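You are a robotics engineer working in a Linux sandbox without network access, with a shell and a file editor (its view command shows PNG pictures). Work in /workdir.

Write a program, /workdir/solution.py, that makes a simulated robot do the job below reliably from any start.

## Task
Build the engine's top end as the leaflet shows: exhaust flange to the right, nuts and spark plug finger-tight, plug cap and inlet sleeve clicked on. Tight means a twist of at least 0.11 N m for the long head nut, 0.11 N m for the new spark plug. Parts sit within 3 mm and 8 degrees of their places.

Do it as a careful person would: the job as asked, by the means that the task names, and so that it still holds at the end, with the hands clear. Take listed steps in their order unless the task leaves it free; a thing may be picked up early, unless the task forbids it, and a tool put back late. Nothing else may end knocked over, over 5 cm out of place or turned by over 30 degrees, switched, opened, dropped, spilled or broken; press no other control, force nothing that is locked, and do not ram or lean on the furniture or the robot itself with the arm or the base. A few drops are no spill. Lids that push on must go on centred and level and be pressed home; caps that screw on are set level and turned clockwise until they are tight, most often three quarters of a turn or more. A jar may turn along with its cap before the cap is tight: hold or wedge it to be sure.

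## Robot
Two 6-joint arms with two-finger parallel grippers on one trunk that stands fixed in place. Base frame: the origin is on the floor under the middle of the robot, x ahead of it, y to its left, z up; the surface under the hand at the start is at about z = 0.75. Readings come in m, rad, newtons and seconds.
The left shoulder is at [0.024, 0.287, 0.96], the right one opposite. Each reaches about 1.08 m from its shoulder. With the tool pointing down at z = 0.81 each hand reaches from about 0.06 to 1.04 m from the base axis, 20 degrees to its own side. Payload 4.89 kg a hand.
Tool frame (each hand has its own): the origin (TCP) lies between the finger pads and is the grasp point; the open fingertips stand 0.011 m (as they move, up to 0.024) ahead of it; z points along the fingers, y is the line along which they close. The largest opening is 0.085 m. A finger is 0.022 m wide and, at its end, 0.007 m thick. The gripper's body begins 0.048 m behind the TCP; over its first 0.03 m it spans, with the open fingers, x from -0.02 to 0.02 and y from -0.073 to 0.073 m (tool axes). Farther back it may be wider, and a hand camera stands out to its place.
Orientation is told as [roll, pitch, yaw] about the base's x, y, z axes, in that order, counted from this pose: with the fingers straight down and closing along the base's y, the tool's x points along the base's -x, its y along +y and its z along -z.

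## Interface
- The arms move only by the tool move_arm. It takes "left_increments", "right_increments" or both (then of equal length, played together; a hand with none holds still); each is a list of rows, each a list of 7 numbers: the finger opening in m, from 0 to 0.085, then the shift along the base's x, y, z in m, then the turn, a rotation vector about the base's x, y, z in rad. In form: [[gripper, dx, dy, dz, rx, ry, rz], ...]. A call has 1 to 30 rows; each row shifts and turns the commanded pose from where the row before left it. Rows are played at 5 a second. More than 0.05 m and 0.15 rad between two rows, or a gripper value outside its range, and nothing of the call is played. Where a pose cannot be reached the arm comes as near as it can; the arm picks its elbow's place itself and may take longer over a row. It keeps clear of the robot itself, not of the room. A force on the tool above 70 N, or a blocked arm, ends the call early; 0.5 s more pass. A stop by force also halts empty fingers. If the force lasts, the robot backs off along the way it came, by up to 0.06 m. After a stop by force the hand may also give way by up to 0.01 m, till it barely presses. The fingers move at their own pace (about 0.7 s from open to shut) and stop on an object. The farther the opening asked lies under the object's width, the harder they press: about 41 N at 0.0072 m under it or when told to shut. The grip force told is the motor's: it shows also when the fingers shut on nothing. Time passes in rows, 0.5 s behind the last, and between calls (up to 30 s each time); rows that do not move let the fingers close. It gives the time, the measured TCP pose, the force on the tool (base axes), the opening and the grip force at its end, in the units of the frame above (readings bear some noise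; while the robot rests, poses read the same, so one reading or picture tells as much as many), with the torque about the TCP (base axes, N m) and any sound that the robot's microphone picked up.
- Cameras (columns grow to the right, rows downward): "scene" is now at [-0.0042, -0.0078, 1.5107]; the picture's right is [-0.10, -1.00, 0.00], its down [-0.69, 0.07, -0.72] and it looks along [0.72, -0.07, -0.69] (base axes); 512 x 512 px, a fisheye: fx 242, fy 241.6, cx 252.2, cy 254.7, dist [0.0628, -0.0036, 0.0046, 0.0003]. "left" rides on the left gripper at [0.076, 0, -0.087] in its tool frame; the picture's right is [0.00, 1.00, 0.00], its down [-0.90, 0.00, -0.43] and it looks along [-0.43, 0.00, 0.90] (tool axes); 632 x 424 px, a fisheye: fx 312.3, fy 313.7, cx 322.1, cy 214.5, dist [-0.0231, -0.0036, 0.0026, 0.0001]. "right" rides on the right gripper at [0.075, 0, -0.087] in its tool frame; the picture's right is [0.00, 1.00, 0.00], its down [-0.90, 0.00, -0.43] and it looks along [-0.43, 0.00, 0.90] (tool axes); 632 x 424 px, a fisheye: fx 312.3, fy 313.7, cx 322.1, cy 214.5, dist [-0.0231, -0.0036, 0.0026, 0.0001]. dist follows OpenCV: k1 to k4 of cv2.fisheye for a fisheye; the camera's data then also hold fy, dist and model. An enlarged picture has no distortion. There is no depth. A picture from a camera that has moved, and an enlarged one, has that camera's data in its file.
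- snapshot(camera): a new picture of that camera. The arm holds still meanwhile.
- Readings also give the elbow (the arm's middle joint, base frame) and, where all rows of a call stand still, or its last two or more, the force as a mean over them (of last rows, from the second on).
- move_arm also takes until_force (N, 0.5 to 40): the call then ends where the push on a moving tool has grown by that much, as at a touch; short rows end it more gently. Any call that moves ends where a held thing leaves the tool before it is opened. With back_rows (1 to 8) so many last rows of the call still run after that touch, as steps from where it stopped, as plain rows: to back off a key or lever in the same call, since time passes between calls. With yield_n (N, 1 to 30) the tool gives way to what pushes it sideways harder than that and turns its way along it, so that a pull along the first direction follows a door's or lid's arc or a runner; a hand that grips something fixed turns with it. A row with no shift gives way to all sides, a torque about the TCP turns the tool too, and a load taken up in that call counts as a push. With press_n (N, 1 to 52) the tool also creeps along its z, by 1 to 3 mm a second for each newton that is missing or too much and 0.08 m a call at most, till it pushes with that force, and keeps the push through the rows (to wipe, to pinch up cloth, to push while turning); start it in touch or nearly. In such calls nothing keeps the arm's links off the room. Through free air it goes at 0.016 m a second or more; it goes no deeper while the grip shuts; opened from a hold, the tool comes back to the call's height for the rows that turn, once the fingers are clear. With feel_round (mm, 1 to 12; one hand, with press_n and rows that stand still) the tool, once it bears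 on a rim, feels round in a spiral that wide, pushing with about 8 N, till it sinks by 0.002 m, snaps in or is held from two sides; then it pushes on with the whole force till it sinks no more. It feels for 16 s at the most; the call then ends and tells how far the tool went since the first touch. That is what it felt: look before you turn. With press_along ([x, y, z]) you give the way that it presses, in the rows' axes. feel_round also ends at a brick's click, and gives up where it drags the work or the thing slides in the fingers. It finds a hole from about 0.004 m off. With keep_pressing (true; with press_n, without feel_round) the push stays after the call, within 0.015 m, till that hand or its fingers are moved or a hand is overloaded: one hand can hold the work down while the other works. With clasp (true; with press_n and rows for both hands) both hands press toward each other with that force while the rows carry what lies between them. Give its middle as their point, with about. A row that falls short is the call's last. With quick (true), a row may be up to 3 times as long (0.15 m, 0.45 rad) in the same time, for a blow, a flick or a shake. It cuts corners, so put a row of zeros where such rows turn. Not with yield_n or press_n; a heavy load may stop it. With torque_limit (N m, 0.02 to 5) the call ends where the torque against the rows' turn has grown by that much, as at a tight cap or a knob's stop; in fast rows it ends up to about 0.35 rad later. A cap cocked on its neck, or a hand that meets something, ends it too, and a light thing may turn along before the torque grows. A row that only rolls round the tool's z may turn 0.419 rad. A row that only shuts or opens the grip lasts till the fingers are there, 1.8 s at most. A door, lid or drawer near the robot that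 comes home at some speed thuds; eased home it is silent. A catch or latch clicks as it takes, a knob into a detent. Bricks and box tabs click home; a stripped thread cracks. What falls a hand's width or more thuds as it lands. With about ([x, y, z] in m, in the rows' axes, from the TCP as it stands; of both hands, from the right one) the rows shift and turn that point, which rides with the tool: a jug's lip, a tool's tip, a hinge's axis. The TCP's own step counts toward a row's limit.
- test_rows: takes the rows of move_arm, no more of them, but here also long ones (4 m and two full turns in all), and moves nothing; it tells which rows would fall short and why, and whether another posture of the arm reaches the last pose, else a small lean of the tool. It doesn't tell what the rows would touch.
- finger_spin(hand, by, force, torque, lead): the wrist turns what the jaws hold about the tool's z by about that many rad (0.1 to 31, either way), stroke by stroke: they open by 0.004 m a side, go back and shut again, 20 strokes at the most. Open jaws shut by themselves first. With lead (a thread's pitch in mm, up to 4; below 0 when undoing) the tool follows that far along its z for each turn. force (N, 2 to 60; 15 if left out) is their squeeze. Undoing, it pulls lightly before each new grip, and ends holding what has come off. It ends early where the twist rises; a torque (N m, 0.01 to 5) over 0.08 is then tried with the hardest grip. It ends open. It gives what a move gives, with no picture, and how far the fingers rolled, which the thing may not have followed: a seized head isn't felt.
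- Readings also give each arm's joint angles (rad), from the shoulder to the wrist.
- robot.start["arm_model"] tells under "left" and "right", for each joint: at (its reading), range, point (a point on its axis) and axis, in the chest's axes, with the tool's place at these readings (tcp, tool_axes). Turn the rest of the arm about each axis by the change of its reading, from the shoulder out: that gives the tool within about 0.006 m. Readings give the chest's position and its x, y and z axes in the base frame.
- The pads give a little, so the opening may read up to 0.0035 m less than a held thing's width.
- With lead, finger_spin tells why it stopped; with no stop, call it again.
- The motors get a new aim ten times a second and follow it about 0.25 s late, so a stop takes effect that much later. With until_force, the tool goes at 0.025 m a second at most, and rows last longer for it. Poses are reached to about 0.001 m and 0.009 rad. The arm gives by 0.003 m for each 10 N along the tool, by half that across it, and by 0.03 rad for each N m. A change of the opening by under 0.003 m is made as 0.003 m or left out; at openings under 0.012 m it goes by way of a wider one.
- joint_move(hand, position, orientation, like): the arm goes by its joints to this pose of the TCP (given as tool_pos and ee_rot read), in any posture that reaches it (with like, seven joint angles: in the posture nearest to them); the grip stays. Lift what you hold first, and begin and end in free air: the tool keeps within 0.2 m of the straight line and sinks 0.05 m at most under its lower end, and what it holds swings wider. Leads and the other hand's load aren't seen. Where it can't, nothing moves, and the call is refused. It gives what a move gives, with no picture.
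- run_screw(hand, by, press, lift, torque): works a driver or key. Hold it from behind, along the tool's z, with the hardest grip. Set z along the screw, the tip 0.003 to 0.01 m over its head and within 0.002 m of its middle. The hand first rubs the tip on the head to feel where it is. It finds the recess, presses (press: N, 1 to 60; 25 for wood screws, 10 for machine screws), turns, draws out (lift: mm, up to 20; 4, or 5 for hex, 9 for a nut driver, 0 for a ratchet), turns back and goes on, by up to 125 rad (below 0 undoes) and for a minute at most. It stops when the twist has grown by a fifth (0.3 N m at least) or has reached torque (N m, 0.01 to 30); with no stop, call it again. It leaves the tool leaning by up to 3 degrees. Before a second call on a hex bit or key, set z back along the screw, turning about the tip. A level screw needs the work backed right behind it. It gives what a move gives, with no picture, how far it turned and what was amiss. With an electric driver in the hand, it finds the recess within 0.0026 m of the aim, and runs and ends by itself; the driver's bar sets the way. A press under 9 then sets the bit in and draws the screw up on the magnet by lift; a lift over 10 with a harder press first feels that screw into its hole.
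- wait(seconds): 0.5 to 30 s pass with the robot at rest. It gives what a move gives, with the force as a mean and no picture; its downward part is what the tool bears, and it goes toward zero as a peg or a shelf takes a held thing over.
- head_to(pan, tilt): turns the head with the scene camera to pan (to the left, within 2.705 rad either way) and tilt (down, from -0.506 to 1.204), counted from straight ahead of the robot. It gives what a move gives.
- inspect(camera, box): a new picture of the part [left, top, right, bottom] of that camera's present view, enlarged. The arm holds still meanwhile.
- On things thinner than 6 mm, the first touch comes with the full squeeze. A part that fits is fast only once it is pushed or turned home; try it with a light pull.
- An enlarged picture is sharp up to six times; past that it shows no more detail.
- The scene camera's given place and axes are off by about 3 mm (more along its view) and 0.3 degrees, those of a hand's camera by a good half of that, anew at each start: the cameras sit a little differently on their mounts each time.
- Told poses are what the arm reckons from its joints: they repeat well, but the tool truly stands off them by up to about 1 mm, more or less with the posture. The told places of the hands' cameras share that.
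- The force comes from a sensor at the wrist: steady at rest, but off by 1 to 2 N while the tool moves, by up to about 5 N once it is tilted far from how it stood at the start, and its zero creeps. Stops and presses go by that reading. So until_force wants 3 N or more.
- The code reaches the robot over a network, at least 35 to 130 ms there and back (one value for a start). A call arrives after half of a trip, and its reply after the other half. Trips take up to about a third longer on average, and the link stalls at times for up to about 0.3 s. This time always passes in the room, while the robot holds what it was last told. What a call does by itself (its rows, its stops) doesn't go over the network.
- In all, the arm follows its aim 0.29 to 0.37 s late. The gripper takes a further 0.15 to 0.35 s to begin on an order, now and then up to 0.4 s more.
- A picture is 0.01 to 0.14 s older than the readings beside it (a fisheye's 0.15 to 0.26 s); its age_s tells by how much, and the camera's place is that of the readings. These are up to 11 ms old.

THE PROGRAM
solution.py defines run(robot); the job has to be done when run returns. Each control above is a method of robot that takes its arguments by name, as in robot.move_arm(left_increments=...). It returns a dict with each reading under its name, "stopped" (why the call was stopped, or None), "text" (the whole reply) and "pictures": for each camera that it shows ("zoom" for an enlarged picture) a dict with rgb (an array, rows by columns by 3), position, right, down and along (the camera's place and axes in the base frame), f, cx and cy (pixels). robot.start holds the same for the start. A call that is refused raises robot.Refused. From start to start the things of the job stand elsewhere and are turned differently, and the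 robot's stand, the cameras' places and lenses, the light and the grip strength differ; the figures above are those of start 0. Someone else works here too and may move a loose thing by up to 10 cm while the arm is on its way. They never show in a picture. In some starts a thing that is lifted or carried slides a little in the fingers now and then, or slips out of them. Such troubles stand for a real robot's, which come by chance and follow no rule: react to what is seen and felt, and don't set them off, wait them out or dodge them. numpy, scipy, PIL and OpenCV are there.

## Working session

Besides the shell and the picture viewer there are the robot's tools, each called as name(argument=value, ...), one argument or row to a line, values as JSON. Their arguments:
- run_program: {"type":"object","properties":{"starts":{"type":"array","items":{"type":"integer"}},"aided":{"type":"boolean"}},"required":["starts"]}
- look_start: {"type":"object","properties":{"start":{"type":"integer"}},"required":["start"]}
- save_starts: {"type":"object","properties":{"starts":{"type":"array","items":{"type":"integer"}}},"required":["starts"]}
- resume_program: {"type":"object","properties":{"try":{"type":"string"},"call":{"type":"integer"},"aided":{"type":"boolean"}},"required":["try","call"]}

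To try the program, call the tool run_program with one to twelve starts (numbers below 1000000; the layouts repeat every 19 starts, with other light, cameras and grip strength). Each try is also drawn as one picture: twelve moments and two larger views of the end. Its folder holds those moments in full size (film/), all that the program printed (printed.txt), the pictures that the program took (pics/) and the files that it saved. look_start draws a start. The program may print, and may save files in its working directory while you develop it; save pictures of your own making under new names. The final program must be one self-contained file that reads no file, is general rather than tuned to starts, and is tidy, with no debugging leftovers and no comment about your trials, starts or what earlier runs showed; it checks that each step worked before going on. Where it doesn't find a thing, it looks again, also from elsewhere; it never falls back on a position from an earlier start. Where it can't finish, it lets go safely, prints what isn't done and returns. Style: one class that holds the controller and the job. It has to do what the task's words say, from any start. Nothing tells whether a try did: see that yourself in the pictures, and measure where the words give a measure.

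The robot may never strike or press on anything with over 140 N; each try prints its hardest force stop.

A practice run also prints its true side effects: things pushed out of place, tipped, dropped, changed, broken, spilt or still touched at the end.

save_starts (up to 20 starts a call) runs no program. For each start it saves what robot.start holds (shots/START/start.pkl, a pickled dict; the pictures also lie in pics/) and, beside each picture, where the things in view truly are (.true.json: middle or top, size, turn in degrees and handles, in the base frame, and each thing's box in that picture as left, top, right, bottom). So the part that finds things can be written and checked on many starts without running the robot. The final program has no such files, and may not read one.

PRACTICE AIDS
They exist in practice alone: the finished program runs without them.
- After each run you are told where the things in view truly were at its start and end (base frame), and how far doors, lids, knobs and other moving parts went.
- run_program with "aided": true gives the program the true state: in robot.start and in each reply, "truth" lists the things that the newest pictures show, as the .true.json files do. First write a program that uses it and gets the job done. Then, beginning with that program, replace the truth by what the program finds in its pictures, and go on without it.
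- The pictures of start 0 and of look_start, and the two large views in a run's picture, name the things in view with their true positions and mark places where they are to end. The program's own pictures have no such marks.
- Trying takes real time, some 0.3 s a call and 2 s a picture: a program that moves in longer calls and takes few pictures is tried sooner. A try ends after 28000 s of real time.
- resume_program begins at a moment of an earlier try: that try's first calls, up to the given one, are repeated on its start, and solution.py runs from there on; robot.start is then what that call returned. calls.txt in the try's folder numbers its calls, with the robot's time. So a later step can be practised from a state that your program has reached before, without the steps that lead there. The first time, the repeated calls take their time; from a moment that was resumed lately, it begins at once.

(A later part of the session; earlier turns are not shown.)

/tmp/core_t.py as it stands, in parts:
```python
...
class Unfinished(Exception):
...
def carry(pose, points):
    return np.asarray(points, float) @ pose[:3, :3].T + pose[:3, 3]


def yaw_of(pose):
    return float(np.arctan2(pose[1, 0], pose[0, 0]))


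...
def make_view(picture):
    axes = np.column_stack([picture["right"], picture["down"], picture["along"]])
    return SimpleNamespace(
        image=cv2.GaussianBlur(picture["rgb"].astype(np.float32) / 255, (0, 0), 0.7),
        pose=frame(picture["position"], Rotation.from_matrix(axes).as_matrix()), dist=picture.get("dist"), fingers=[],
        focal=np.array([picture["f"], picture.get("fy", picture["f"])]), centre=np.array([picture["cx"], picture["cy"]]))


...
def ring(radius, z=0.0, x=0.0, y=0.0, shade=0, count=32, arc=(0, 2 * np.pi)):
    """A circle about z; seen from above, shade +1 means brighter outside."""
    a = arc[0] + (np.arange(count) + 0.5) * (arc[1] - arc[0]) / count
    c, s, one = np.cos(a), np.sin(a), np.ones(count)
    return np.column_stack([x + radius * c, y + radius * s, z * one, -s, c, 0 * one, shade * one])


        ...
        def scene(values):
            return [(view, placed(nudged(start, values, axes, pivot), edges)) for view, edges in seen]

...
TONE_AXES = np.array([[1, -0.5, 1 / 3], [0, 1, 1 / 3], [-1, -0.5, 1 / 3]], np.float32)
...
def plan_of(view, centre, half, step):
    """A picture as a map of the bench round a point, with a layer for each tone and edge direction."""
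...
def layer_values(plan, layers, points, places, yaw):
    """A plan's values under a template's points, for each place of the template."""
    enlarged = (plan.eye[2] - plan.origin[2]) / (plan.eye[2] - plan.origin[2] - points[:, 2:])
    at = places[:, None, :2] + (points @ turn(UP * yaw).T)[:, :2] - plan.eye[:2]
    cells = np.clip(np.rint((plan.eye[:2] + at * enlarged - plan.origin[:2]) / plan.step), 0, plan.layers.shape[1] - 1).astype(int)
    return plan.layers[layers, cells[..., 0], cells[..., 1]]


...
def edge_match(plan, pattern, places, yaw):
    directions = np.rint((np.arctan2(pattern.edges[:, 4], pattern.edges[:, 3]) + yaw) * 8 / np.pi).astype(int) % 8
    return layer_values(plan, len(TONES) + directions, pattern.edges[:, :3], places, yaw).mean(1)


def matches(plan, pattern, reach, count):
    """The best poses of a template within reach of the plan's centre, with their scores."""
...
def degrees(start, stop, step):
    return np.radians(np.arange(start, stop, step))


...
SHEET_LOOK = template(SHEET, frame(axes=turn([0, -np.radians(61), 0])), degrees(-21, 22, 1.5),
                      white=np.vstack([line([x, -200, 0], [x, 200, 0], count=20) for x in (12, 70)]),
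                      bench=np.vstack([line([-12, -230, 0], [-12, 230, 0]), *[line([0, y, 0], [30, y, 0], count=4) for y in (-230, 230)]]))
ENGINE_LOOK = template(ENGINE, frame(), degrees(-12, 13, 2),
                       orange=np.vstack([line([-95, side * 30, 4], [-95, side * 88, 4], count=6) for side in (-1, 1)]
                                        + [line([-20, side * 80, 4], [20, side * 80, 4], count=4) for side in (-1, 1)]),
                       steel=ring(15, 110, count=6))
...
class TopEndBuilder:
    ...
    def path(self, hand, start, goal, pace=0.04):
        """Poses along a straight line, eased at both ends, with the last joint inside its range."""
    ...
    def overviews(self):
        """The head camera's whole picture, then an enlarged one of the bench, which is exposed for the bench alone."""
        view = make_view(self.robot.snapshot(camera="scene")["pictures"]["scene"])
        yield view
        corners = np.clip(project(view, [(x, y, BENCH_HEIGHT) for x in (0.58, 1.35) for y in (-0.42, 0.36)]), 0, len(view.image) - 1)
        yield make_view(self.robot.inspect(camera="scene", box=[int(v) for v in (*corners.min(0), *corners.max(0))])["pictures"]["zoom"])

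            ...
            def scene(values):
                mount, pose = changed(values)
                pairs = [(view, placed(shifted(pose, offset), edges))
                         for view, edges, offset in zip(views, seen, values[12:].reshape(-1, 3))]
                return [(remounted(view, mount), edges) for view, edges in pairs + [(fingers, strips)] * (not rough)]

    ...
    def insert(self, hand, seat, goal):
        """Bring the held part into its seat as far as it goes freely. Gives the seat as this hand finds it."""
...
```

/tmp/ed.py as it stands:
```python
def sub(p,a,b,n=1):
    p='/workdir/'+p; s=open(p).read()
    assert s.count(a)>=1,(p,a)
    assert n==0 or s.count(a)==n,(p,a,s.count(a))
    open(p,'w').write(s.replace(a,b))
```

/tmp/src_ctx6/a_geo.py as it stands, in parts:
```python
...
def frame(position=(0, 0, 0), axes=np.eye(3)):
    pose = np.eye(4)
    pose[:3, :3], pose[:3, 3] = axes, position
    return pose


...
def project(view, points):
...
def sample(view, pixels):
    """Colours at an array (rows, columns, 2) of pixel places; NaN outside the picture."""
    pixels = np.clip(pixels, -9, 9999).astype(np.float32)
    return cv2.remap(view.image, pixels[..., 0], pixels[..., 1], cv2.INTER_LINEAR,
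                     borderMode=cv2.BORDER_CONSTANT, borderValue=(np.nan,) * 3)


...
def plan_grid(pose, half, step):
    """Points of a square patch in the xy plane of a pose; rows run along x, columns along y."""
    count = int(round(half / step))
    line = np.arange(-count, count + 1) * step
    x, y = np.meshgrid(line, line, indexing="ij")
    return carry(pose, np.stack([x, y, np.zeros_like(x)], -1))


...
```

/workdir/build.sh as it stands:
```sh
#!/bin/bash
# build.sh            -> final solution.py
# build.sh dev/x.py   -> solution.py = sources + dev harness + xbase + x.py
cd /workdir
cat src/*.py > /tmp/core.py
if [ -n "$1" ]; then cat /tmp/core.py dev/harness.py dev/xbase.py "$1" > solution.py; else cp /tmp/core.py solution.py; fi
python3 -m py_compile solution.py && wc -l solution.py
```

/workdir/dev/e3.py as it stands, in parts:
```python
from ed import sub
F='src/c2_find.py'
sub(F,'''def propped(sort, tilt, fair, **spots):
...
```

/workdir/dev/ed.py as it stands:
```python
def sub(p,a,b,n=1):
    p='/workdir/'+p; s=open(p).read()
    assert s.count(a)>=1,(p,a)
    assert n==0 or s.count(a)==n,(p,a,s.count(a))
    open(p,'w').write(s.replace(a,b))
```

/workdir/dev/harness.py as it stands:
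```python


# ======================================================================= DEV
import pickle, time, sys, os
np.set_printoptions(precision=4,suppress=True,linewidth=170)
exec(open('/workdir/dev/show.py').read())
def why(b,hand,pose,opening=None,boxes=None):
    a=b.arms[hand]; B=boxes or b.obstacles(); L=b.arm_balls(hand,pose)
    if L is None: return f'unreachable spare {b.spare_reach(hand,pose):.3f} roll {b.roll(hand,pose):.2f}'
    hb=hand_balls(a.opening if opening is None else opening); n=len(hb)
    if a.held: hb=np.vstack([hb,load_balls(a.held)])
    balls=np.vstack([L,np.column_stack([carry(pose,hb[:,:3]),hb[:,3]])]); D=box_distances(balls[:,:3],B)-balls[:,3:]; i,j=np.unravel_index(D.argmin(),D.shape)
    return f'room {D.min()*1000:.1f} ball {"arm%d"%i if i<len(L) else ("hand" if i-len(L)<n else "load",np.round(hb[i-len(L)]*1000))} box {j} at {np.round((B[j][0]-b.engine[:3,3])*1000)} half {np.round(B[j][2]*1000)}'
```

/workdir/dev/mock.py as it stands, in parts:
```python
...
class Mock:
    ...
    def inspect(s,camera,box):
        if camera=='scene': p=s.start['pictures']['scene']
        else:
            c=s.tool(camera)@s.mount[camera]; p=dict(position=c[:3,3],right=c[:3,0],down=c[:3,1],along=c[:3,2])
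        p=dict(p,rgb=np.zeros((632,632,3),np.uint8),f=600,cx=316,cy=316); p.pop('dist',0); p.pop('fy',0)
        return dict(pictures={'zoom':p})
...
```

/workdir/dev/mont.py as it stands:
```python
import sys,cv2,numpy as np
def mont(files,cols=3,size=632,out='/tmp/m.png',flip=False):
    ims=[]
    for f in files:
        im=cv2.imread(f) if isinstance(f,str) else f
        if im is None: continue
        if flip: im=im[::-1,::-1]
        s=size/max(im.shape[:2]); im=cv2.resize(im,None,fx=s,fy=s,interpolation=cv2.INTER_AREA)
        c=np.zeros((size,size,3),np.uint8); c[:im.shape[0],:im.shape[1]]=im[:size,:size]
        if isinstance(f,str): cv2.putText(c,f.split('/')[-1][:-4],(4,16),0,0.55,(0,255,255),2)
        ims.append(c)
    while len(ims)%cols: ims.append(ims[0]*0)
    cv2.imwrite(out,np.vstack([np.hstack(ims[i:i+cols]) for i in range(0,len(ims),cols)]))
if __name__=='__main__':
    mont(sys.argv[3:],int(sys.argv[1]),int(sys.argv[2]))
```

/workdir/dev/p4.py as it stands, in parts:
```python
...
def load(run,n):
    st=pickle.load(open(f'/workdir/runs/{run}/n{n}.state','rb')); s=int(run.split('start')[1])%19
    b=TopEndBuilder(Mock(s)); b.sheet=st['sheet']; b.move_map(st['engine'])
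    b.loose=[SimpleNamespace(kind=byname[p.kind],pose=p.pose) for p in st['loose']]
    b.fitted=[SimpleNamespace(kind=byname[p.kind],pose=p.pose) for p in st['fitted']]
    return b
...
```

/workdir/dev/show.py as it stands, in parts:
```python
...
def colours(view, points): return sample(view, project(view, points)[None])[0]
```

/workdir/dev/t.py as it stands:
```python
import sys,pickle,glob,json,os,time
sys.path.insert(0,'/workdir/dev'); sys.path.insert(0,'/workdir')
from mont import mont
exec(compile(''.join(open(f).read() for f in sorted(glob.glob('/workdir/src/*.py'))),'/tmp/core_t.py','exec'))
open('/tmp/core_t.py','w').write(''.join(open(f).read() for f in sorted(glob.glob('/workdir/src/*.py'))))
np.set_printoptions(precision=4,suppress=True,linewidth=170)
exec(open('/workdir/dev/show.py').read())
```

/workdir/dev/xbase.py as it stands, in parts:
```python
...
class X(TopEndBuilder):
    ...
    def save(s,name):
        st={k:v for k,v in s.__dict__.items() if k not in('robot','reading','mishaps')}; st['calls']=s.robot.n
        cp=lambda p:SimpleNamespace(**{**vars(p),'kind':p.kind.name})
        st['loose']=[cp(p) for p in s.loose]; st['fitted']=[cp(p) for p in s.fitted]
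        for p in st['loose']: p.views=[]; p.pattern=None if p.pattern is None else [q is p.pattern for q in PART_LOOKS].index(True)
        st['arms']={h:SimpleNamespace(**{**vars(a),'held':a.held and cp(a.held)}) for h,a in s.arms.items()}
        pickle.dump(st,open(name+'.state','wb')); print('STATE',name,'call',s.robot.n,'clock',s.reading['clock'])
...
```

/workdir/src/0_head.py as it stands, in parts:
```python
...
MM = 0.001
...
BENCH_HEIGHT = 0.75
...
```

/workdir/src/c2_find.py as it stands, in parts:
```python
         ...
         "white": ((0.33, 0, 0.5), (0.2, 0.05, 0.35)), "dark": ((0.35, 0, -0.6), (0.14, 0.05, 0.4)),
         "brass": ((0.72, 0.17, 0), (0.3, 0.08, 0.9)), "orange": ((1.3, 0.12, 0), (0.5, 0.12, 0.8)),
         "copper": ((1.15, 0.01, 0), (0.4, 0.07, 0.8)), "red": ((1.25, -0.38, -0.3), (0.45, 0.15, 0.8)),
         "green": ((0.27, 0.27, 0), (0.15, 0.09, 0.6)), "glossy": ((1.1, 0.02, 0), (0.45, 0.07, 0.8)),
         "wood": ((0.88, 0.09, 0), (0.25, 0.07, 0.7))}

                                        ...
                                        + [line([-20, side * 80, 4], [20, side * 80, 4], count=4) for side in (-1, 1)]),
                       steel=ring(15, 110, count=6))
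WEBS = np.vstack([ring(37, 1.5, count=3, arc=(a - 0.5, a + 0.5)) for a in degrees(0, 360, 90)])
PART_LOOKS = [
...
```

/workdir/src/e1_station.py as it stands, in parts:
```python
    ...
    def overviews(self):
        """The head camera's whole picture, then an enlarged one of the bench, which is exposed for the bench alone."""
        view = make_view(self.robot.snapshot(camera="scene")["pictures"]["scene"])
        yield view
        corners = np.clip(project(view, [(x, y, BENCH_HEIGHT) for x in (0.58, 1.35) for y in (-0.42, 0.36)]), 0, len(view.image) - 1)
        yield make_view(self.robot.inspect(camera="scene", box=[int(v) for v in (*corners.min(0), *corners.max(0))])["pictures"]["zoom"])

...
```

```bash
cd /workdir/dev && cat > s53c.py <<'E'
from t import *
from PIL import Image
def loadpic(f):
    j=json.load(open(f[:-4]+'.json')); j['rgb']=np.array(Image.open(f).convert('RGB'))
    return j
fs=sorted(glob.glob('/workdir/shots/*/pics/*scene.png'))[int(sys.argv[1])::2]
for f in fs:
    j=loadpic(f); view=make_view(j)
    c=np.array([0.8, 0, BENCH_HEIGHT])
    plan=plan_of(view, c, 0.6, 4 * MM)
    engines = matches(plan, ENGINE_LOOK, 0.4, 4)
    e=engines[0][1]
    sheets = matches(plan_of(view, carry(e, [0.22, 0, 0]), 0.6, 4 * MM), SHEET_LOOK, 0.22, 4)
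    print(f.split('/')[3],round(engines[0][0],2),round(sheets[0][0],2) if sheets else 0,[round(s,2) for s,p in engines[1:2]],[round(s,2) for s,p in sheets[1:2]],e[:2,3].round(3),flush=True)
E
(python3 s53c.py 0 > /tmp/a0.txt & python3 s53c.py 1 > /tmp/a1.txt; wait); cat /tmp/a0.txt /tmp/a1.txt | sort -k2 -n | head -14; echo; cat /tmp/a0.txt /tmp/a1.txt | sort -k3 -n | head -14; cat /tmp/a0.txt /tmp/a1.txt | wc -l
```

```text
10 0.33 0.21 [0.18] [0.12] [ 0.832 -0.112]
1014 0.33 0.3 [0.18] [0.11] [ 0.82 -0.12]
1068 0.4 0.35 [0.17] [0.12] [ 0.776 -0.116]
1036 0.42 0.28 [0.19] [0.13] [ 0.824 -0.112]
1072 0.43 0.53 [0.17] [0.15] [ 0.78  -0.056]
1074 0.43 0.46 [0.17] [0.16] [ 0.82 -0.12]
1057 0.44 0.32 [0.2] [0.11] [ 0.768 -0.012]
1039 0.45 0.46 [0.18] [0.1] [0.824 0.04 ]
1043 0.45 0.34 [0.2] [0.14] [ 0.772 -0.064]
1063 0.45 0.43 [0.17] [0.16] [ 0.784 -0.068]
6 0.45 0.39 [0.19] [0.12] [ 0.78  -0.064]
1001 0.46 0.48 [0.18] [0.1] [0.832 0.036]
1076 0.46 0.29 [0.2] [0.13] [ 0.78 -0.02]
1077 0.46 0.33 [0.17] [0.12] [0.816 0.032]

10 0.33 0.21 [0.18] [0.12] [ 0.832 -0.112]
1030 0.51 0.23 [0.2] [0.11] [ 0.772 -0.116]
1035 0.54 0.26 [0.22] [0.15] [0.772 0.024]
1071 0.49 0.27 [0.18] [0.12] [ 0.824 -0.112]
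12 0.5 0.27 [0.21] [0.12] [ 0.78  -0.008]
1017 0.47 0.28 [0.19] [0.13] [ 0.832 -0.116]
1020 0.47 0.28 [0.18] [0.13] [0.82  0.032]
1036 0.42 0.28 [0.19] [0.13] [ 0.824 -0.112]
1055 0.48 0.28 [0.18] [0.13] [ 0.836 -0.112]
1037 0.48 0.29 [0.2] [0.14] [ 0.768 -0.112]
1076 0.46 0.29 [0.2] [0.13] [ 0.78 -0.02]
1014 0.33 0.3 [0.18] [0.11] [ 0.82 -0.12]
1058 0.49 0.3 [0.18] [0.11] [0.82  0.032]
1033 0.48 0.31 [0.19] [0.11] [ 0.84 -0.12]
99
```

```bash
cd /workdir && cat > dev/x_station.py <<'E'
def run(robot):
    b=X(robot)
    for k,view in enumerate(b.overviews()):
        engines = matches(plan_of(view, np.array([0.8, 0, BENCH_HEIGHT]), 0.6, 4 * MM), ENGINE_LOOK, 0.4, 4)
        e=engines[0][1]
        sheets = matches(plan_of(view, carry(e, [0.22, 0, 0]), 0.6, 4 * MM), SHEET_LOOK, 0.22, 4)
        print('V',k,view.image.shape,[round(s,2) for s,p in engines[:2]],[round(s,2) for s,p in sheets[:2]],e[:2,3].round(3),sheets[0][1][:2,3].round(3) if sheets else None,round(np.degrees(yaw_of(sheets[0][1]))) if sheets else None)
E
./build.sh dev/x_station.py
```

```text
2071 solution.py
```

run_program(
  starts=[53,10,1014,1068,1030,1036],
  aided=true,
)

```text
start 53: the program ran to its end; ended at 1 s after 2 calls; force stops 0; side effects: none; picture: runs/044_start53/film.png
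truly, at the start (base frame, m): green foot gasket middle [0.805, 0.265, 0.763], turned -90.0 degrees; cylinder barrel middle [0.679, 0.091, 0.785], turned -28.0 degrees; copper head gasket middle [0.682, 0.265, 0.763], turned -90.0 degrees; cylinder head middle [0.833, 0.126, 0.765], turned -98.0 degrees; hollow dowel middle [0.686, -0.327, 0.758], turned -107.0 degrees; hollow dowel middle [0.859, -0.197, 0.758], turned 178.0 degrees; head washer middle [0.743, -0.218, 0.763], turned -90.0 degrees; head washer middle [0.65, -0.218, 0.763], turned -90.0 degrees; head washer middle [0.697, -0.218, 0.763], turned -90.0 degrees; head washer middle [0.789, -0.218, 0.763], turned -90.0 degrees; long head nut middle [0.608, -0.366, 0.756], turned 58.0 degrees; long head nut middle [0.722, -0.278, 0.756], turned 102.0 degrees; long head nut middle [0.909, -0.292, 0.756], turned -38.0 degrees; long head nut middle [0.777, -0.351, 0.756], turned 166.0 degrees; new spark plug middle [0.668, -0.506, 0.76], turned 174.0 degrees; red plug cap middle [0.723, -0.407, 0.76], turned 74.0 degrees
truly, at the end (base frame, m): green foot gasket middle [0.805, 0.265, 0.763], turned -90.0 degrees; cylinder barrel middle [0.679, 0.091, 0.785], turned -28.0 degrees; copper head gasket middle [0.682, 0.265, 0.763], turned -90.0 degrees; cylinder head middle [0.833, 0.126, 0.765], turned -98.0 degrees; hollow dowel middle [0.686, -0.327, 0.758], turned -107.0 degrees; hollow dowel middle [0.859, -0.197, 0.758], turned 178.0 degrees; head washer middle [0.743, -0.218, 0.763], turned -90.0 degrees; head washer middle [0.65, -0.218, 0.763], turned -90.0 degrees; head washer middle [0.697, -0.218, 0.763], turned -90.0 degrees; head washer middle [0.789, -0.218, 0.763], turned -90.0 degrees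; long head nut middle [0.608, -0.366, 0.756], turned 58.0 degrees; long head nut middle [0.722, -0.278, 0.756], turned 102.0 degrees; long head nut middle [0.909, -0.292, 0.756], turned -38.0 degrees; long head nut middle [0.777, -0.351, 0.756], turned 166.0 degrees; new spark plug middle [0.668, -0.506, 0.76], turned 174.0 degrees; red plug cap middle [0.723, -0.407, 0.76], turned 74.0 degrees
V 0 (512, 512, 3) [0.15, 0.09] [0.11] [ 0.78  -0.068] [ 0.776 -0.02 ] -2
V 1 (512, 512, 3) [0.19, 0.12] [0.28, 0.13] [ 0.772 -0.072] [ 0.976 -0.016] -3

start 10: the program ran to its end; ended at 1 s after 2 calls; force stops 0; side effects: none; picture: runs/044_start10/film.png
truly, at the start (base frame, m): green foot gasket middle [0.855, 0.215, 0.763], turned -90.0 degrees; cylinder barrel middle [0.706, 0.081, 0.785], turned 167.0 degrees; copper head gasket middle [0.732, 0.215, 0.763], turned -90.0 degrees; cylinder head middle [0.898, 0.039, 0.765], turned -95.0 degrees; hollow dowel middle [0.779, -0.549, 0.758], turned -97.0 degrees; head washer middle [0.793, -0.268, 0.763], turned -90.0 degrees; head washer middle [0.701, -0.268, 0.763], turned -90.0 degrees; head washer middle [0.747, -0.268, 0.763], turned -90.0 degrees; head washer middle [0.839, -0.268, 0.763], turned -90.0 degrees; long head nut middle [0.66, -0.193, 0.756], turned -112.0 degrees; long head nut middle [0.727, -0.227, 0.756], turned 76.0 degrees; long head nut middle [0.905, -0.261, 0.756], turned -4.0 degrees; long head nut middle [0.778, -0.329, 0.756], turned 49.0 degrees; new spark plug middle [0.682, -0.35, 0.76], turned 87.0 degrees; red plug cap middle [0.847, -0.352, 0.76], turned -24.0 degrees; inlet sleeve middle [0.71, -0.412, 0.766], turned -161.0 degrees
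truly, at the end (base frame, m): green foot gasket middle [0.855, 0.215, 0.763], turned -90.0 degrees; cylinder barrel middle [0.706, 0.081, 0.785], turned 167.0 degrees; copper head gasket middle [0.732, 0.215, 0.763], turned -90.0 degrees; cylinder head middle [0.898, 0.039, 0.765], turned -95.0 degrees; hollow dowel middle [0.779, -0.549, 0.758], turned -97.0 degrees; head washer middle [0.793, -0.268, 0.763], turned -90.0 degrees; head washer middle [0.701, -0.268, 0.763], turned -90.0 degrees; head washer middle [0.747, -0.268, 0.763], turned -90.0 degrees; head washer middle [0.839, -0.268, 0.763], turned -90.0 degrees; long head nut middle [0.66, -0.193, 0.756], turned -112.0 degrees; long head nut middle [0.727, -0.227, 0.756], turned 76.0 degrees; long head nut middle [0.905, -0.261, 0.756], turned -4.0 degrees; long head nut middle [0.778, -0.329, 0.756], turned 49.0 degrees; new spark plug middle [0.682, -0.35, 0.76], turned 87.0 degrees; red plug cap middle [0.847, -0.352, 0.76], turned -24.0 degrees; inlet sleeve middle [0.71, -0.412, 0.766], turned -161.0 degrees
V 0 (512, 512, 3) [0.34, 0.18] [0.22, 0.12] [ 0.832 -0.112] [ 1.    -0.152] -3
V 1 (512, 512, 3) [0.35, 0.21] [0.45, 0.21] [ 0.832 -0.112] [ 1.    -0.148] -3

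start 1014: the program ran to its end; ended at 1 s after 2 calls; force stops 0; side effects: none; picture: runs/044_start1014/film.png
truly, at the start (base frame, m): green foot gasket middle [0.855, 0.215, 0.763], turned -90.0 degrees; cylinder barrel middle [0.739, 0.031, 0.785], turned -81.0 degrees; copper head gasket middle [0.732, 0.215, 0.763], turned -90.0 degrees; cylinder head middle [0.89, 0.056, 0.765], turned 27.0 degrees; hollow dowel middle [0.668, -0.318, 0.758], turned -25.0 degrees; head washer middle [0.793, -0.268, 0.763], turned -90.0 degrees; head washer middle [0.701, -0.268, 0.763], turned -90.0 degrees; head washer middle [0.747, -0.268, 0.763], turned -90.0 degrees; head washer middle [0.839, -0.268, 0.763], turned -90.0 degrees; long head nut middle [0.726, -0.359, 0.756], turned 1.0 degrees; long head nut middle [0.773, -0.315, 0.756], turned -67.0 degrees; long head nut middle [0.923, -0.327, 0.756], turned 163.0 degrees; long head nut middle [0.881, -0.363, 0.756], turned -130.0 degrees; new spark plug middle [0.741, -0.451, 0.759], turned -169.0 degrees; red plug cap middle [0.939, -0.382, 0.76], turned -57.0 degrees; inlet sleeve middle [0.8, -0.484, 0.766], turned 169.0 degrees
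truly, at the end (base frame, m): green foot gasket middle [0.855, 0.215, 0.763], turned -90.0 degrees; cylinder barrel middle [0.739, 0.031, 0.785], turned -81.0 degrees; copper head gasket middle [0.732, 0.215, 0.763], turned -90.0 degrees; cylinder head middle [0.89, 0.056, 0.765], turned 27.0 degrees; hollow dowel middle [0.956, -0.238, 0.758], turned 120.0 degrees; hollow dowel middle [0.668, -0.318, 0.758], turned -25.0 degrees; head washer middle [0.793, -0.268, 0.763], turned -90.0 degrees; head washer middle [0.701, -0.268, 0.763], turned -90.0 degrees; head washer middle [0.747, -0.268, 0.763], turned -90.0 degrees; head washer middle [0.839, -0.268, 0.763], turned -90.0 degrees; long head nut middle [0.726, -0.359, 0.756], turned 1.0 degrees; long head nut middle [0.773, -0.315, 0.756], turned -67.0 degrees; long head nut middle [0.923, -0.327, 0.756], turned 163.0 degrees; long head nut middle [0.881, -0.363, 0.756], turned -130.0 degrees; new spark plug middle [0.741, -0.451, 0.759], turned -169.0 degrees; red plug cap middle [0.939, -0.382, 0.76], turned -57.0 degrees
V 0 (512, 512, 3) [0.34, 0.18] [0.29, 0.11] [ 0.82 -0.12] [ 1.004 -0.208] -3
V 1 (512, 512, 3) [0.32, 0.21] [0.53, 0.17] [ 0.812 -0.124] [ 1.004 -0.192] -3

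start 1068: the program ran to its end; ended at 1 s after 2 calls; force stops 0; side effects: none; picture: runs/044_start1068/film.png
truly, at the start (base frame, m): green foot gasket middle [0.805, 0.215, 0.763], turned -90.0 degrees; cylinder barrel middle [0.697, 0.062, 0.785], turned -75.0 degrees; copper head gasket middle [0.683, 0.214, 0.763], turned -89.0 degrees; cylinder head middle [0.84, 0.075, 0.765], turned 1.0 degrees; hollow dowel middle [0.773, -0.449, 0.758], turned -127.0 degrees; hollow dowel middle [0.841, -0.271, 0.758], turned 63.0 degrees; head washer middle [0.743, -0.268, 0.763], turned -90.0 degrees; head washer middle [0.651, -0.268, 0.763], turned -90.0 degrees; head washer middle [0.693, -0.268, 0.763], turned -92.0 degrees; head washer middle [0.789, -0.268, 0.763], turned -90.0 degrees; long head nut middle [0.66, -0.374, 0.756], turned -165.0 degrees; long head nut middle [0.722, -0.333, 0.762], turned -82.0 degrees; long head nut middle [0.842, -0.315, 0.756], turned -44.0 degrees; long head nut middle [0.79, -0.363, 0.756], turned -98.0 degrees; new spark plug middle [0.711, -0.436, 0.76], turned -88.0 degrees; red plug cap middle [0.885, -0.395, 0.76], turned -5.0 degrees
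truly, at the end (base frame, m): green foot gasket middle [0.805, 0.215, 0.763], turned -90.0 degrees; cylinder barrel middle [0.697, 0.062, 0.785], turned -75.0 degrees; copper head gasket middle [0.683, 0.214, 0.763], turned -89.0 degrees; cylinder head middle [0.84, 0.075, 0.765], turned 1.0 degrees; hollow dowel middle [0.773, -0.449, 0.758], turned -127.0 degrees; hollow dowel middle [0.841, -0.271, 0.758], turned 63.0 degrees; head washer middle [0.743, -0.268, 0.763], turned -90.0 degrees; head washer middle [0.651, -0.268, 0.763], turned -90.0 degrees; head washer middle [0.693, -0.268, 0.763], turned -92.0 degrees; head washer middle [0.789, -0.268, 0.763], turned -90.0 degrees; long head nut middle [0.66, -0.374, 0.756], turned -165.0 degrees; long head nut middle [0.722, -0.333, 0.762], turned -82.0 degrees; long head nut middle [0.842, -0.315, 0.756], turned -44.0 degrees; long head nut middle [0.79, -0.363, 0.756], turned -98.0 degrees; new spark plug middle [0.711, -0.436, 0.76], turned -88.0 degrees; red plug cap middle [0.885, -0.395, 0.76], turned -5.0 degrees
V 0 (512, 512, 3) [0.4, 0.17] [0.35, 0.12] [ 0.776 -0.116] [ 0.956 -0.192] 0
V 1 (512, 512, 3) [0.41, 0.24] [0.63, 0.21] [ 0.764 -0.116] [ 0.956 -0.192] -2

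start 1030: the program ran to its end; ended at 1 s after 2 calls; force stops 0; side effects: none; picture: runs/044_start1030/film.png
truly, at the start (base frame, m): green foot gasket middle [0.805, 0.215, 0.763], turned -90.0 degrees; cylinder barrel middle [0.697, 0.062, 0.785], turned -75.0 degrees; copper head gasket middle [0.683, 0.214, 0.763], turned -89.0 degrees; cylinder head middle [0.84, 0.075, 0.765], turned 1.0 degrees; hollow dowel middle [0.772, -0.449, 0.758], turned -127.0 degrees; hollow dowel middle [0.841, -0.271, 0.758], turned 63.0 degrees; head washer middle [0.743, -0.268, 0.763], turned -90.0 degrees; head washer middle [0.651, -0.268, 0.763], turned -90.0 degrees; head washer middle [0.693, -0.268, 0.763], turned -92.0 degrees; head washer middle [0.789, -0.268, 0.763], turned -90.0 degrees; long head nut middle [0.659, -0.374, 0.756], turned -165.0 degrees; long head nut middle [0.722, -0.333, 0.762], turned -82.0 degrees; long head nut middle [0.842, -0.316, 0.756], turned -44.0 degrees; long head nut middle [0.79, -0.363, 0.756], turned -98.0 degrees; new spark plug middle [0.711, -0.437, 0.76], turned -88.0 degrees; red plug cap middle [0.885, -0.395, 0.76], turned -5.0 degrees
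truly, at the end (base frame, m): green foot gasket middle [0.805, 0.215, 0.763], turned -90.0 degrees; cylinder barrel middle [0.697, 0.062, 0.785], turned -75.0 degrees; copper head gasket middle [0.683, 0.214, 0.763], turned -89.0 degrees; cylinder head middle [0.84, 0.075, 0.765], turned 1.0 degrees; hollow dowel middle [0.772, -0.449, 0.758], turned -127.0 degrees; hollow dowel middle [0.841, -0.271, 0.758], turned 63.0 degrees; head washer middle [0.743, -0.268, 0.763], turned -90.0 degrees; head washer middle [0.651, -0.268, 0.763], turned -90.0 degrees; head washer middle [0.693, -0.268, 0.763], turned -92.0 degrees; head washer middle [0.789, -0.268, 0.763], turned -90.0 degrees; long head nut middle [0.659, -0.374, 0.756], turned -165.0 degrees; long head nut middle [0.722, -0.333, 0.762], turned -82.0 degrees; long head nut middle [0.842, -0.316, 0.756], turned -44.0 degrees; long head nut middle [0.79, -0.363, 0.756], turned -98.0 degrees; new spark plug middle [0.711, -0.437, 0.76], turned -88.0 degrees; red plug cap middle [0.885, -0.395, 0.76], turned -5.0 degrees
V 0 (512, 512, 3) [0.51, 0.2] [0.24, 0.12] [ 0.772 -0.116] [ 0.948 -0.188] 0
V 1 (512, 512, 3) [0.53, 0.23] [0.65, 0.22] [ 0.764 -0.12 ] [ 0.948 -0.184] -2

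start 1036: the program ran to its end; ended at 1 s after 2 calls; force stops 0; side effects: none; picture: runs/044_start1036/film.png
truly, at the start (base frame, m): green foot gasket middle [0.855, 0.215, 0.763], turned -90.0 degrees; cylinder barrel middle [0.706, 0.081, 0.785], turned 167.0 degrees; copper head gasket middle [0.732, 0.215, 0.763], turned -90.0 degrees; cylinder head middle [0.898, 0.039, 0.765], turned -95.0 degrees; hollow dowel middle [0.779, -0.549, 0.758], turned -97.0 degrees; head washer middle [0.793, -0.268, 0.763], turned -90.0 degrees; head washer middle [0.701, -0.268, 0.763], turned -90.0 degrees; head washer middle [0.747, -0.268, 0.763], turned -90.0 degrees; head washer middle [0.839, -0.268, 0.763], turned -90.0 degrees; long head nut middle [0.66, -0.193, 0.756], turned -112.0 degrees; long head nut middle [0.727, -0.227, 0.756], turned 76.0 degrees; long head nut middle [0.905, -0.261, 0.756], turned -4.0 degrees; long head nut middle [0.778, -0.329, 0.756], turned 49.0 degrees; new spark plug middle [0.682, -0.35, 0.76], turned 87.0 degrees; red plug cap middle [0.847, -0.352, 0.76], turned -24.0 degrees; inlet sleeve middle [0.71, -0.412, 0.766], turned -161.0 degrees
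truly, at the end (base frame, m): green foot gasket middle [0.855, 0.215, 0.763], turned -90.0 degrees; cylinder barrel middle [0.706, 0.081, 0.785], turned 167.0 degrees; copper head gasket middle [0.732, 0.215, 0.763], turned -90.0 degrees; cylinder head middle [0.898, 0.039, 0.765], turned -95.0 degrees; hollow dowel middle [0.779, -0.549, 0.758], turned -97.0 degrees; head washer middle [0.793, -0.268, 0.763], turned -90.0 degrees; head washer middle [0.701, -0.268, 0.763], turned -90.0 degrees; head washer middle [0.747, -0.268, 0.763], turned -90.0 degrees; head washer middle [0.839, -0.268, 0.763], turned -90.0 degrees; long head nut middle [0.66, -0.193, 0.756], turned -112.0 degrees; long head nut middle [0.727, -0.227, 0.756], turned 76.0 degrees; long head nut middle [0.905, -0.261, 0.756], turned -4.0 degrees; long head nut middle [0.778, -0.329, 0.756], turned 49.0 degrees; new spark plug middle [0.682, -0.35, 0.76], turned 87.0 degrees; red plug cap middle [0.847, -0.352, 0.76], turned -24.0 degrees; inlet sleeve middle [0.71, -0.412, 0.766], turned -161.0 degrees
V 0 (512, 512, 3) [0.42, 0.2] [0.28, 0.13] [ 0.824 -0.112] [ 0.992 -0.152] -2
V 1 (512, 512, 3) [0.48, 0.23] [0.55, 0.21] [ 0.82  -0.116] [ 0.996 -0.148] -2
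```

```bash
cd /workdir && ls runs/044_start53/pics runs/044_start10/pics && python3 - <<'E'
from PIL import Image
import glob
fs=sorted(glob.glob('runs/044_start53/pics/00[12]*.png'))+sorted(glob.glob('runs/044_start10/pics/00[12]*.png'))
print(fs)
m=Image.new('RGB',(1024,1024))
for k,f in enumerate(fs[:4]): m.paste(Image.open(f).convert('RGB').resize((512,512)),(k%2*512,k//2*512))
m.save('/tmp/m.png')
E
```

```text
runs/044_start10/pics:
000_left.json
000_left.png
000_right.json
000_right.png
000_scene.json
000_scene.png
001_scene.json
001_scene.png
002_zoom.json
002_zoom.png

runs/044_start53/pics:
000_left.json
000_left.png
000_right.json
000_right.png
000_scene.json
000_scene.png
001_scene.json
001_scene.png
002_zoom.json
002_zoom.png
['runs/044_start53/pics/001_scene.png', 'runs/044_start53/pics/002_zoom.png', 'runs/044_start10/pics/001_scene.png', 'runs/044_start10/pics/002_zoom.png']
```

View /tmp/m.png

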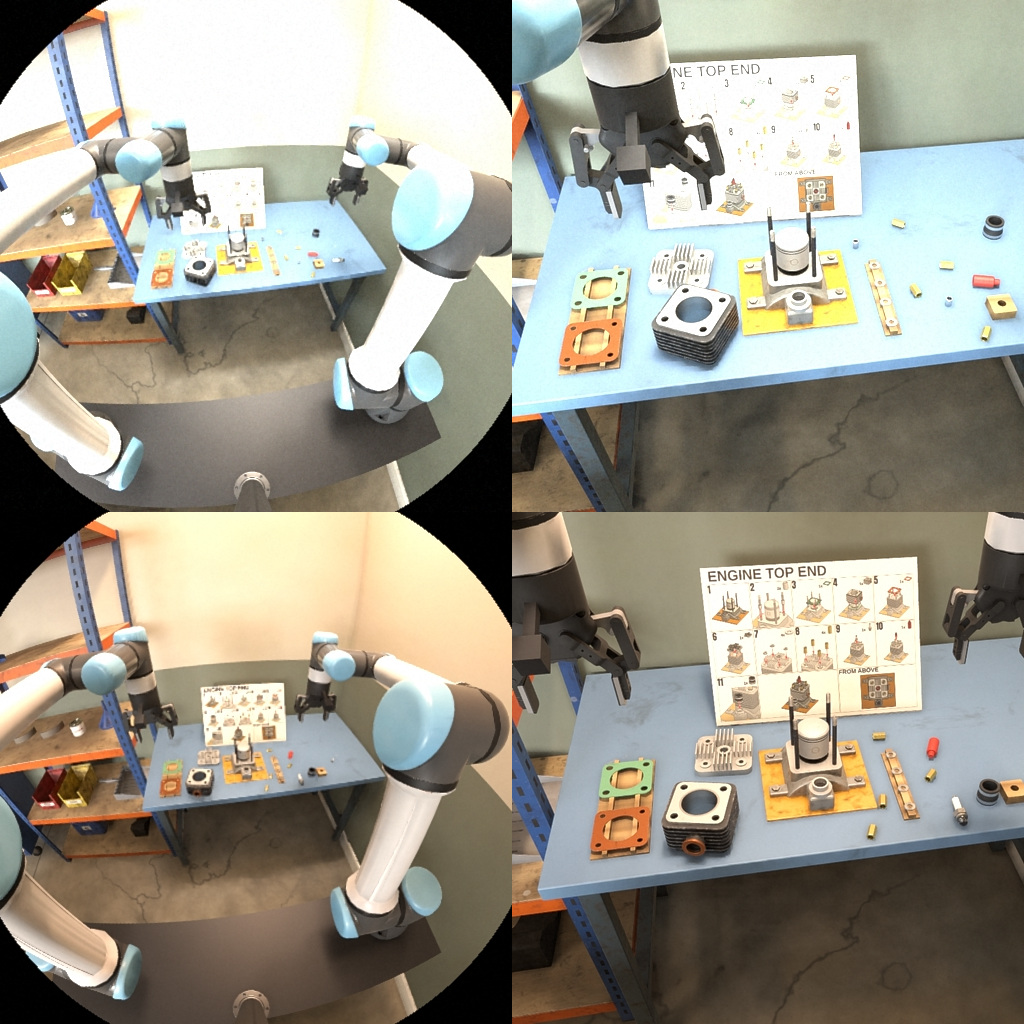

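```bash
cd /workdir/dev && cat > s53d.py <<'E'
from t import *
from PIL import Image
def loadpic(f):
    j=json.load(open(f[:-4]+'.json')); j['rgb']=np.array(Image.open(f).convert('RGB'))
    return j
for f in sorted(glob.glob('/workdir/runs/044_start*/pics/00[12]*.png')):
    view=make_view(loadpic(f)); c=np.array([0.8, 0, BENCH_HEIGHT])
    plan=plan_of(view, c, 0.6, 4 * MM)
    engines = matches(plan, ENGINE_LOOK, 0.4, 4); e=engines[0][1]
    pts=plan_grid(frame(c),.6,.004); col=sample(view,project(view,pts)); T=np.log(col+.04)@TONE_AXES
    cool=abs(T[...,0]-np.nanpercentile(T[...,0],15))<.1; ref=np.median(T[cool],0)
    out=[]
    for l,p in ENGINE_LOOK.spots:
        cc=colours(view,carry(e,p)); out+=[np.median(cc,0).round(2),(np.median(np.log(cc+.04)@TONE_AXES,0)-ref).round(2),layer_values(plan,l,p,e[None,:3,3],yaw_of(e)).mean().round(2)]
    print(f[18:28],f[-8:-4],[round(s,2) for s,p in engines[:2]],*out,edge_match(plan,ENGINE_LOOK,e[None,:3,3],yaw_of(e)).round(2))
E
python3 s53d.py; grep -n "def make_view" -A22 ../src/a_geo.py
```

```text
start10/pi cene [0.34, 0.18] [0.99 0.75 0.33] [ 1.11  0.23 -0.08] 0.57 [1.   0.97 0.84] [0.26 0.05 0.3 ] 0.56 [0.6]
start10/pi zoom [0.35, 0.21] [1.   0.8  0.35] [ 1.08  0.27 -0.05] 0.41 [1.   0.99 0.85] [0.25 0.05 0.3 ] 0.47 [0.8]
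start1014/ cene [0.34, 0.18] [0.97 0.8  0.4 ] [ 0.98  0.22 -0.11] 0.49 [1.   0.99 0.94] [ 0.2  -0.01  0.25] 0.65 [0.6]
start1014/ zoom [0.32, 0.21] [0.93 0.84 0.44] [ 0.85  0.23 -0.08] 0.36 [1.   1.   0.96] [ 0.19 -0.01  0.26] 0.63 [0.66]
start1030/ cene [0.51, 0.2] [0.74 0.52 0.22] [ 1.32  0.2  -0.03] 0.72 [0.76 0.71 0.62] [ 0.42 -0.    0.4 ] 0.85 [0.65]
start1030/ zoom [0.53, 0.23] [0.78 0.56 0.22] [1.42 0.24 0.01] 0.59 [0.77 0.72 0.63] [0.44 0.   0.41] 0.82 [0.76]
start1036/ cene [0.42, 0.2] [0.97 0.8  0.4 ] [ 1.11  0.2  -0.03] 0.65 [1.   1.   0.95] [ 0.32 -0.01  0.33] 0.91 [0.55]
start1036/ zoom [0.48, 0.23] [0.99 0.84 0.37] [ 1.22  0.28 -0.02] 0.44 [1.   1.   0.97] [ 0.31 -0.01  0.34] 0.88 [0.77]
start1068/ cene [0.4, 0.17] [0.99 0.82 0.38] [ 1.16  0.25 -0.04] 0.49 [1.   1.   0.98] [ 0.29 -0.02  0.32] 0.86 [0.62]
start1068/ zoom [0.41, 0.24] [0.87 0.78 0.45] [ 0.88  0.18 -0.06] 0.47 [1. 1. 1.] [ 0.28 -0.02  0.32] 0.84 [0.65]
start53/pi cene [0.15, 0.09] [0.99 0.99 0.49] [ 0.87  0.27 -0.14] 0.28 [1. 1. 1.] [ 0.2  -0.06  0.09] 0.31 [0.51]
start53/pi zoom [0.19, 0.12] [1.   0.99 0.51] [ 0.82  0.25 -0.13] 0.3 [1. 1. 1.] [ 0.2  -0.06  0.08] 0.29 [0.66]
73:def make_view(picture):
74-    axes = np.column_stack([picture["right"], picture["down"], picture["along"]])
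75-    return SimpleNamespace(
76-        image=cv2.GaussianBlur(picture["rgb"].astype(np.float32) / 255, (0, 0), 0.7),
77-        pose=frame(picture["position"], Rotation.from_matrix(axes).as_matrix()), dist=picture.get("dist"), fingers=[],
78-        focal=np.array([picture["f"], picture.get("fy", picture["f"])]), centre=np.array([picture["cx"], picture["cy"]]))
79-
80-
81-def remounted(view, change):
82-    """The view as it would be with the lens shifted and turned on its mount."""
83-    return SimpleNamespace(**{**vars(view), "pose": view.lens @ change @ inverse(view.lens) @ view.pose})
84-
85-
86-def project(view, points):
87-    local = (np.asarray(points, float) - view.pose[:3, 3]) @ view.pose[:3, :3]
88-    if view.dist is None:
89-        scale = 1 / np.maximum(local[..., 2], 1e-3)
90-    else:
91-        radius = np.maximum(np.hypot(local[..., 0], local[..., 1]), 1e-9)
92-        angle = np.arctan2(radius, local[..., 2])
93-        scale = angle * np.polyval([*view.dist[::-1], 1], angle ** 2) / radius
94-    return local[..., :2] * scale[..., None] * view.focal + view.centre
95-
```

```bash
cd /workdir && python3 - <<'E'
import sys; sys.path.insert(0,'/workdir/dev')
from ed import sub
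sub('src/c2_find.py','"orange": ((1.3, 0.12, 0), (0.5, 0.12, 0.8))','"orange": ((1.2, 0.19, 0), (0.5, 0.13, 0.8))')
sub('src/c2_find.py','''                       steel=ring(15, 110, count=6))
WEBS''','''                       pale=ring(15, 110, count=6))
WEBS''')
sub('src/c2_find.py','''"green": ((0.27, 0.27, 0), (0.15, 0.09, 0.6)), "glossy"''','''"green": ((0.27, 0.27, 0), (0.15, 0.09, 0.6)), "pale": ((0.3, -0.01, 0.2), (0.22, 0.08, 0.7)),
         "glossy"''')
sub('src/c2_find.py','''(0.45, 0.07, 0.8)),
         "wood"''','''(0.45, 0.07, 0.8)), "wood"''')
sub('src/e1_station.py','''        corners = np.clip(project(view, [(x, y, BENCH_HEIGHT) for x in (0.58, 1.35) for y in (-0.42, 0.36)]), 0, len(view.image) - 1)
        yield make_view(self.robot.inspect(camera="scene", box=[int(v) for v in (*corners.min(0), *corners.max(0))])["pictures"]["zoom"])''',
'''        (left, _), (right, bottom) = np.sort(project(view, [(0.6, y, BENCH_HEIGHT) for y in (-0.36, 0.3)]), axis=0)
        part = np.clip([left, bottom - (right - left), right, bottom], 0, len(view.image) - 1)
        yield make_view(self.robot.inspect(camera="scene", box=part.astype(int).tolist())["pictures"]["zoom"])''')
sub('src/e1_station.py',"then an enlarged one of the bench, which is exposed for the bench alone.","then an enlarged one that leaves out the dark floor and so is exposed for the bench.")
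E
grep -n -A6 "^TONES" src/c2_find.py; cd dev; python3 s53d.py; (python3 s53c.py 0 > /tmp/a0.txt & python3 s53c.py 1 > /tmp/a1.txt; wait); cat /tmp/a0.txt /tmp/a1.txt | sort -k2 -n | head -5; echo; cat /tmp/a0.txt /tmp/a1.txt | sort -k4 | tail -4; cd ..; ./build.sh dev/x_station.py
```

```text
8:TONES = {"bench": ((0.02, 0, 0), (0.12, 0.05, 0.9)), "steel": ((0.35, 0, 0.15), (0.17, 0.05, 0.7)),
9-         "white": ((0.33, 0, 0.5), (0.2, 0.05, 0.35)), "dark": ((0.35, 0, -0.6), (0.14, 0.05, 0.4)),
10-         "brass": ((0.72, 0.17, 0), (0.3, 0.08, 0.9)), "orange": ((1.2, 0.19, 0), (0.5, 0.13, 0.8)),
11-         "copper": ((1.15, 0.01, 0), (0.4, 0.07, 0.8)), "red": ((1.25, -0.38, -0.3), (0.45, 0.15, 0.8)),
12-         "green": ((0.27, 0.27, 0), (0.15, 0.09, 0.6)), "pale": ((0.3, -0.01, 0.2), (0.22, 0.08, 0.7)),
13-         "glossy": ((1.1, 0.02, 0), (0.45, 0.07, 0.8)), "wood": ((0.88, 0.09, 0), (0.25, 0.07, 0.7))}
14-
start10/pi cene [0.49, 0.2] [0.99 0.75 0.33] [ 1.11  0.23 -0.08] 0.87 [1.   0.97 0.84] [0.26 0.05 0.3 ] 0.76 [0.6]
start10/pi zoom [0.6, 0.26] [1.   0.8  0.35] [ 1.08  0.27 -0.04] 0.79 [1.   0.99 0.85] [0.26 0.05 0.3 ] 0.71 [0.8]
start1014/ cene [0.51, 0.21] [0.98 0.81 0.33] [ 1.16  0.28 -0.15] 0.71 [1.   0.99 0.93] [ 0.21 -0.01  0.24] 0.9 [0.64]
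start1014/ zoom [0.54, 0.26] [1.   0.85 0.32] [ 1.22  0.35 -0.14] 0.46 [1.   1.   0.93] [0.22 0.   0.25] 0.89 [0.83]
start1030/ cene [0.55, 0.22] [0.74 0.52 0.22] [ 1.32  0.2  -0.03] 0.88 [0.76 0.71 0.62] [ 0.42 -0.    0.4 ] 0.82 [0.65]
start1030/ zoom [0.6, 0.24] [0.78 0.56 0.22] [1.42 0.24 0.01] 0.78 [0.77 0.72 0.63] [0.44 0.   0.41] 0.79 [0.76]
start1036/ cene [0.52, 0.21] [0.99 0.81 0.35] [ 1.25  0.25 -0.07] 0.86 [1.   1.   0.94] [ 0.33 -0.    0.32] 0.95 [0.57]
start1036/ zoom [0.67, 0.26] [0.99 0.84 0.37] [ 1.22  0.28 -0.02] 0.79 [1.   1.   0.97] [ 0.31 -0.01  0.34] 0.96 [0.77]
start1068/ cene [0.55, 0.2] [0.99 0.82 0.38] [ 1.16  0.25 -0.04] 0.81 [1.   1.   0.98] [ 0.29 -0.02  0.32] 0.98 [0.62]
start1068/ zoom [0.63, 0.25] [1.   0.86 0.35] [ 1.25  0.33 -0.05] 0.57 [1.   1.   0.98] [ 0.29 -0.02  0.32] 0.98 [0.84]
start53/pi cene [0.33, 0.16] [0.99 0.99 0.49] [ 0.87  0.27 -0.14] 0.58 [1. 1. 1.] [ 0.2  -0.06  0.09] 0.72 [0.51]
start53/pi zoom [0.45, 0.22] [1.   1.   0.44] [ 0.97  0.32 -0.18] 0.53 [1. 1. 1.] [ 0.2  -0.06  0.08] 0.7 [0.73]
1039 0.46 0.46 [0.18] [0.1] [0.824 0.04 ]
1074 0.46 0.46 [0.18] [0.16] [ 0.824 -0.12 ]
1072 0.47 0.52 [0.17] [0.11] [ 0.78 -0.06]
1063 0.48 0.43 [0.17] [0.16] [ 0.788 -0.068]
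10 0.49 0.21 [0.2] [0.12] [ 0.832 -0.112]

18 0.58 0.36 [0.2] [0.15] [ 0.776 -0.068]
1018 0.55 0.43 [0.2] [0.15] [ 0.788 -0.116]
1049 0.51 0.52 [0.2] [0.16] [ 0.772 -0.112]
1056 0.54 0.51 [0.2] [0.18] [ 0.784 -0.12 ]
2072 solution.py
```

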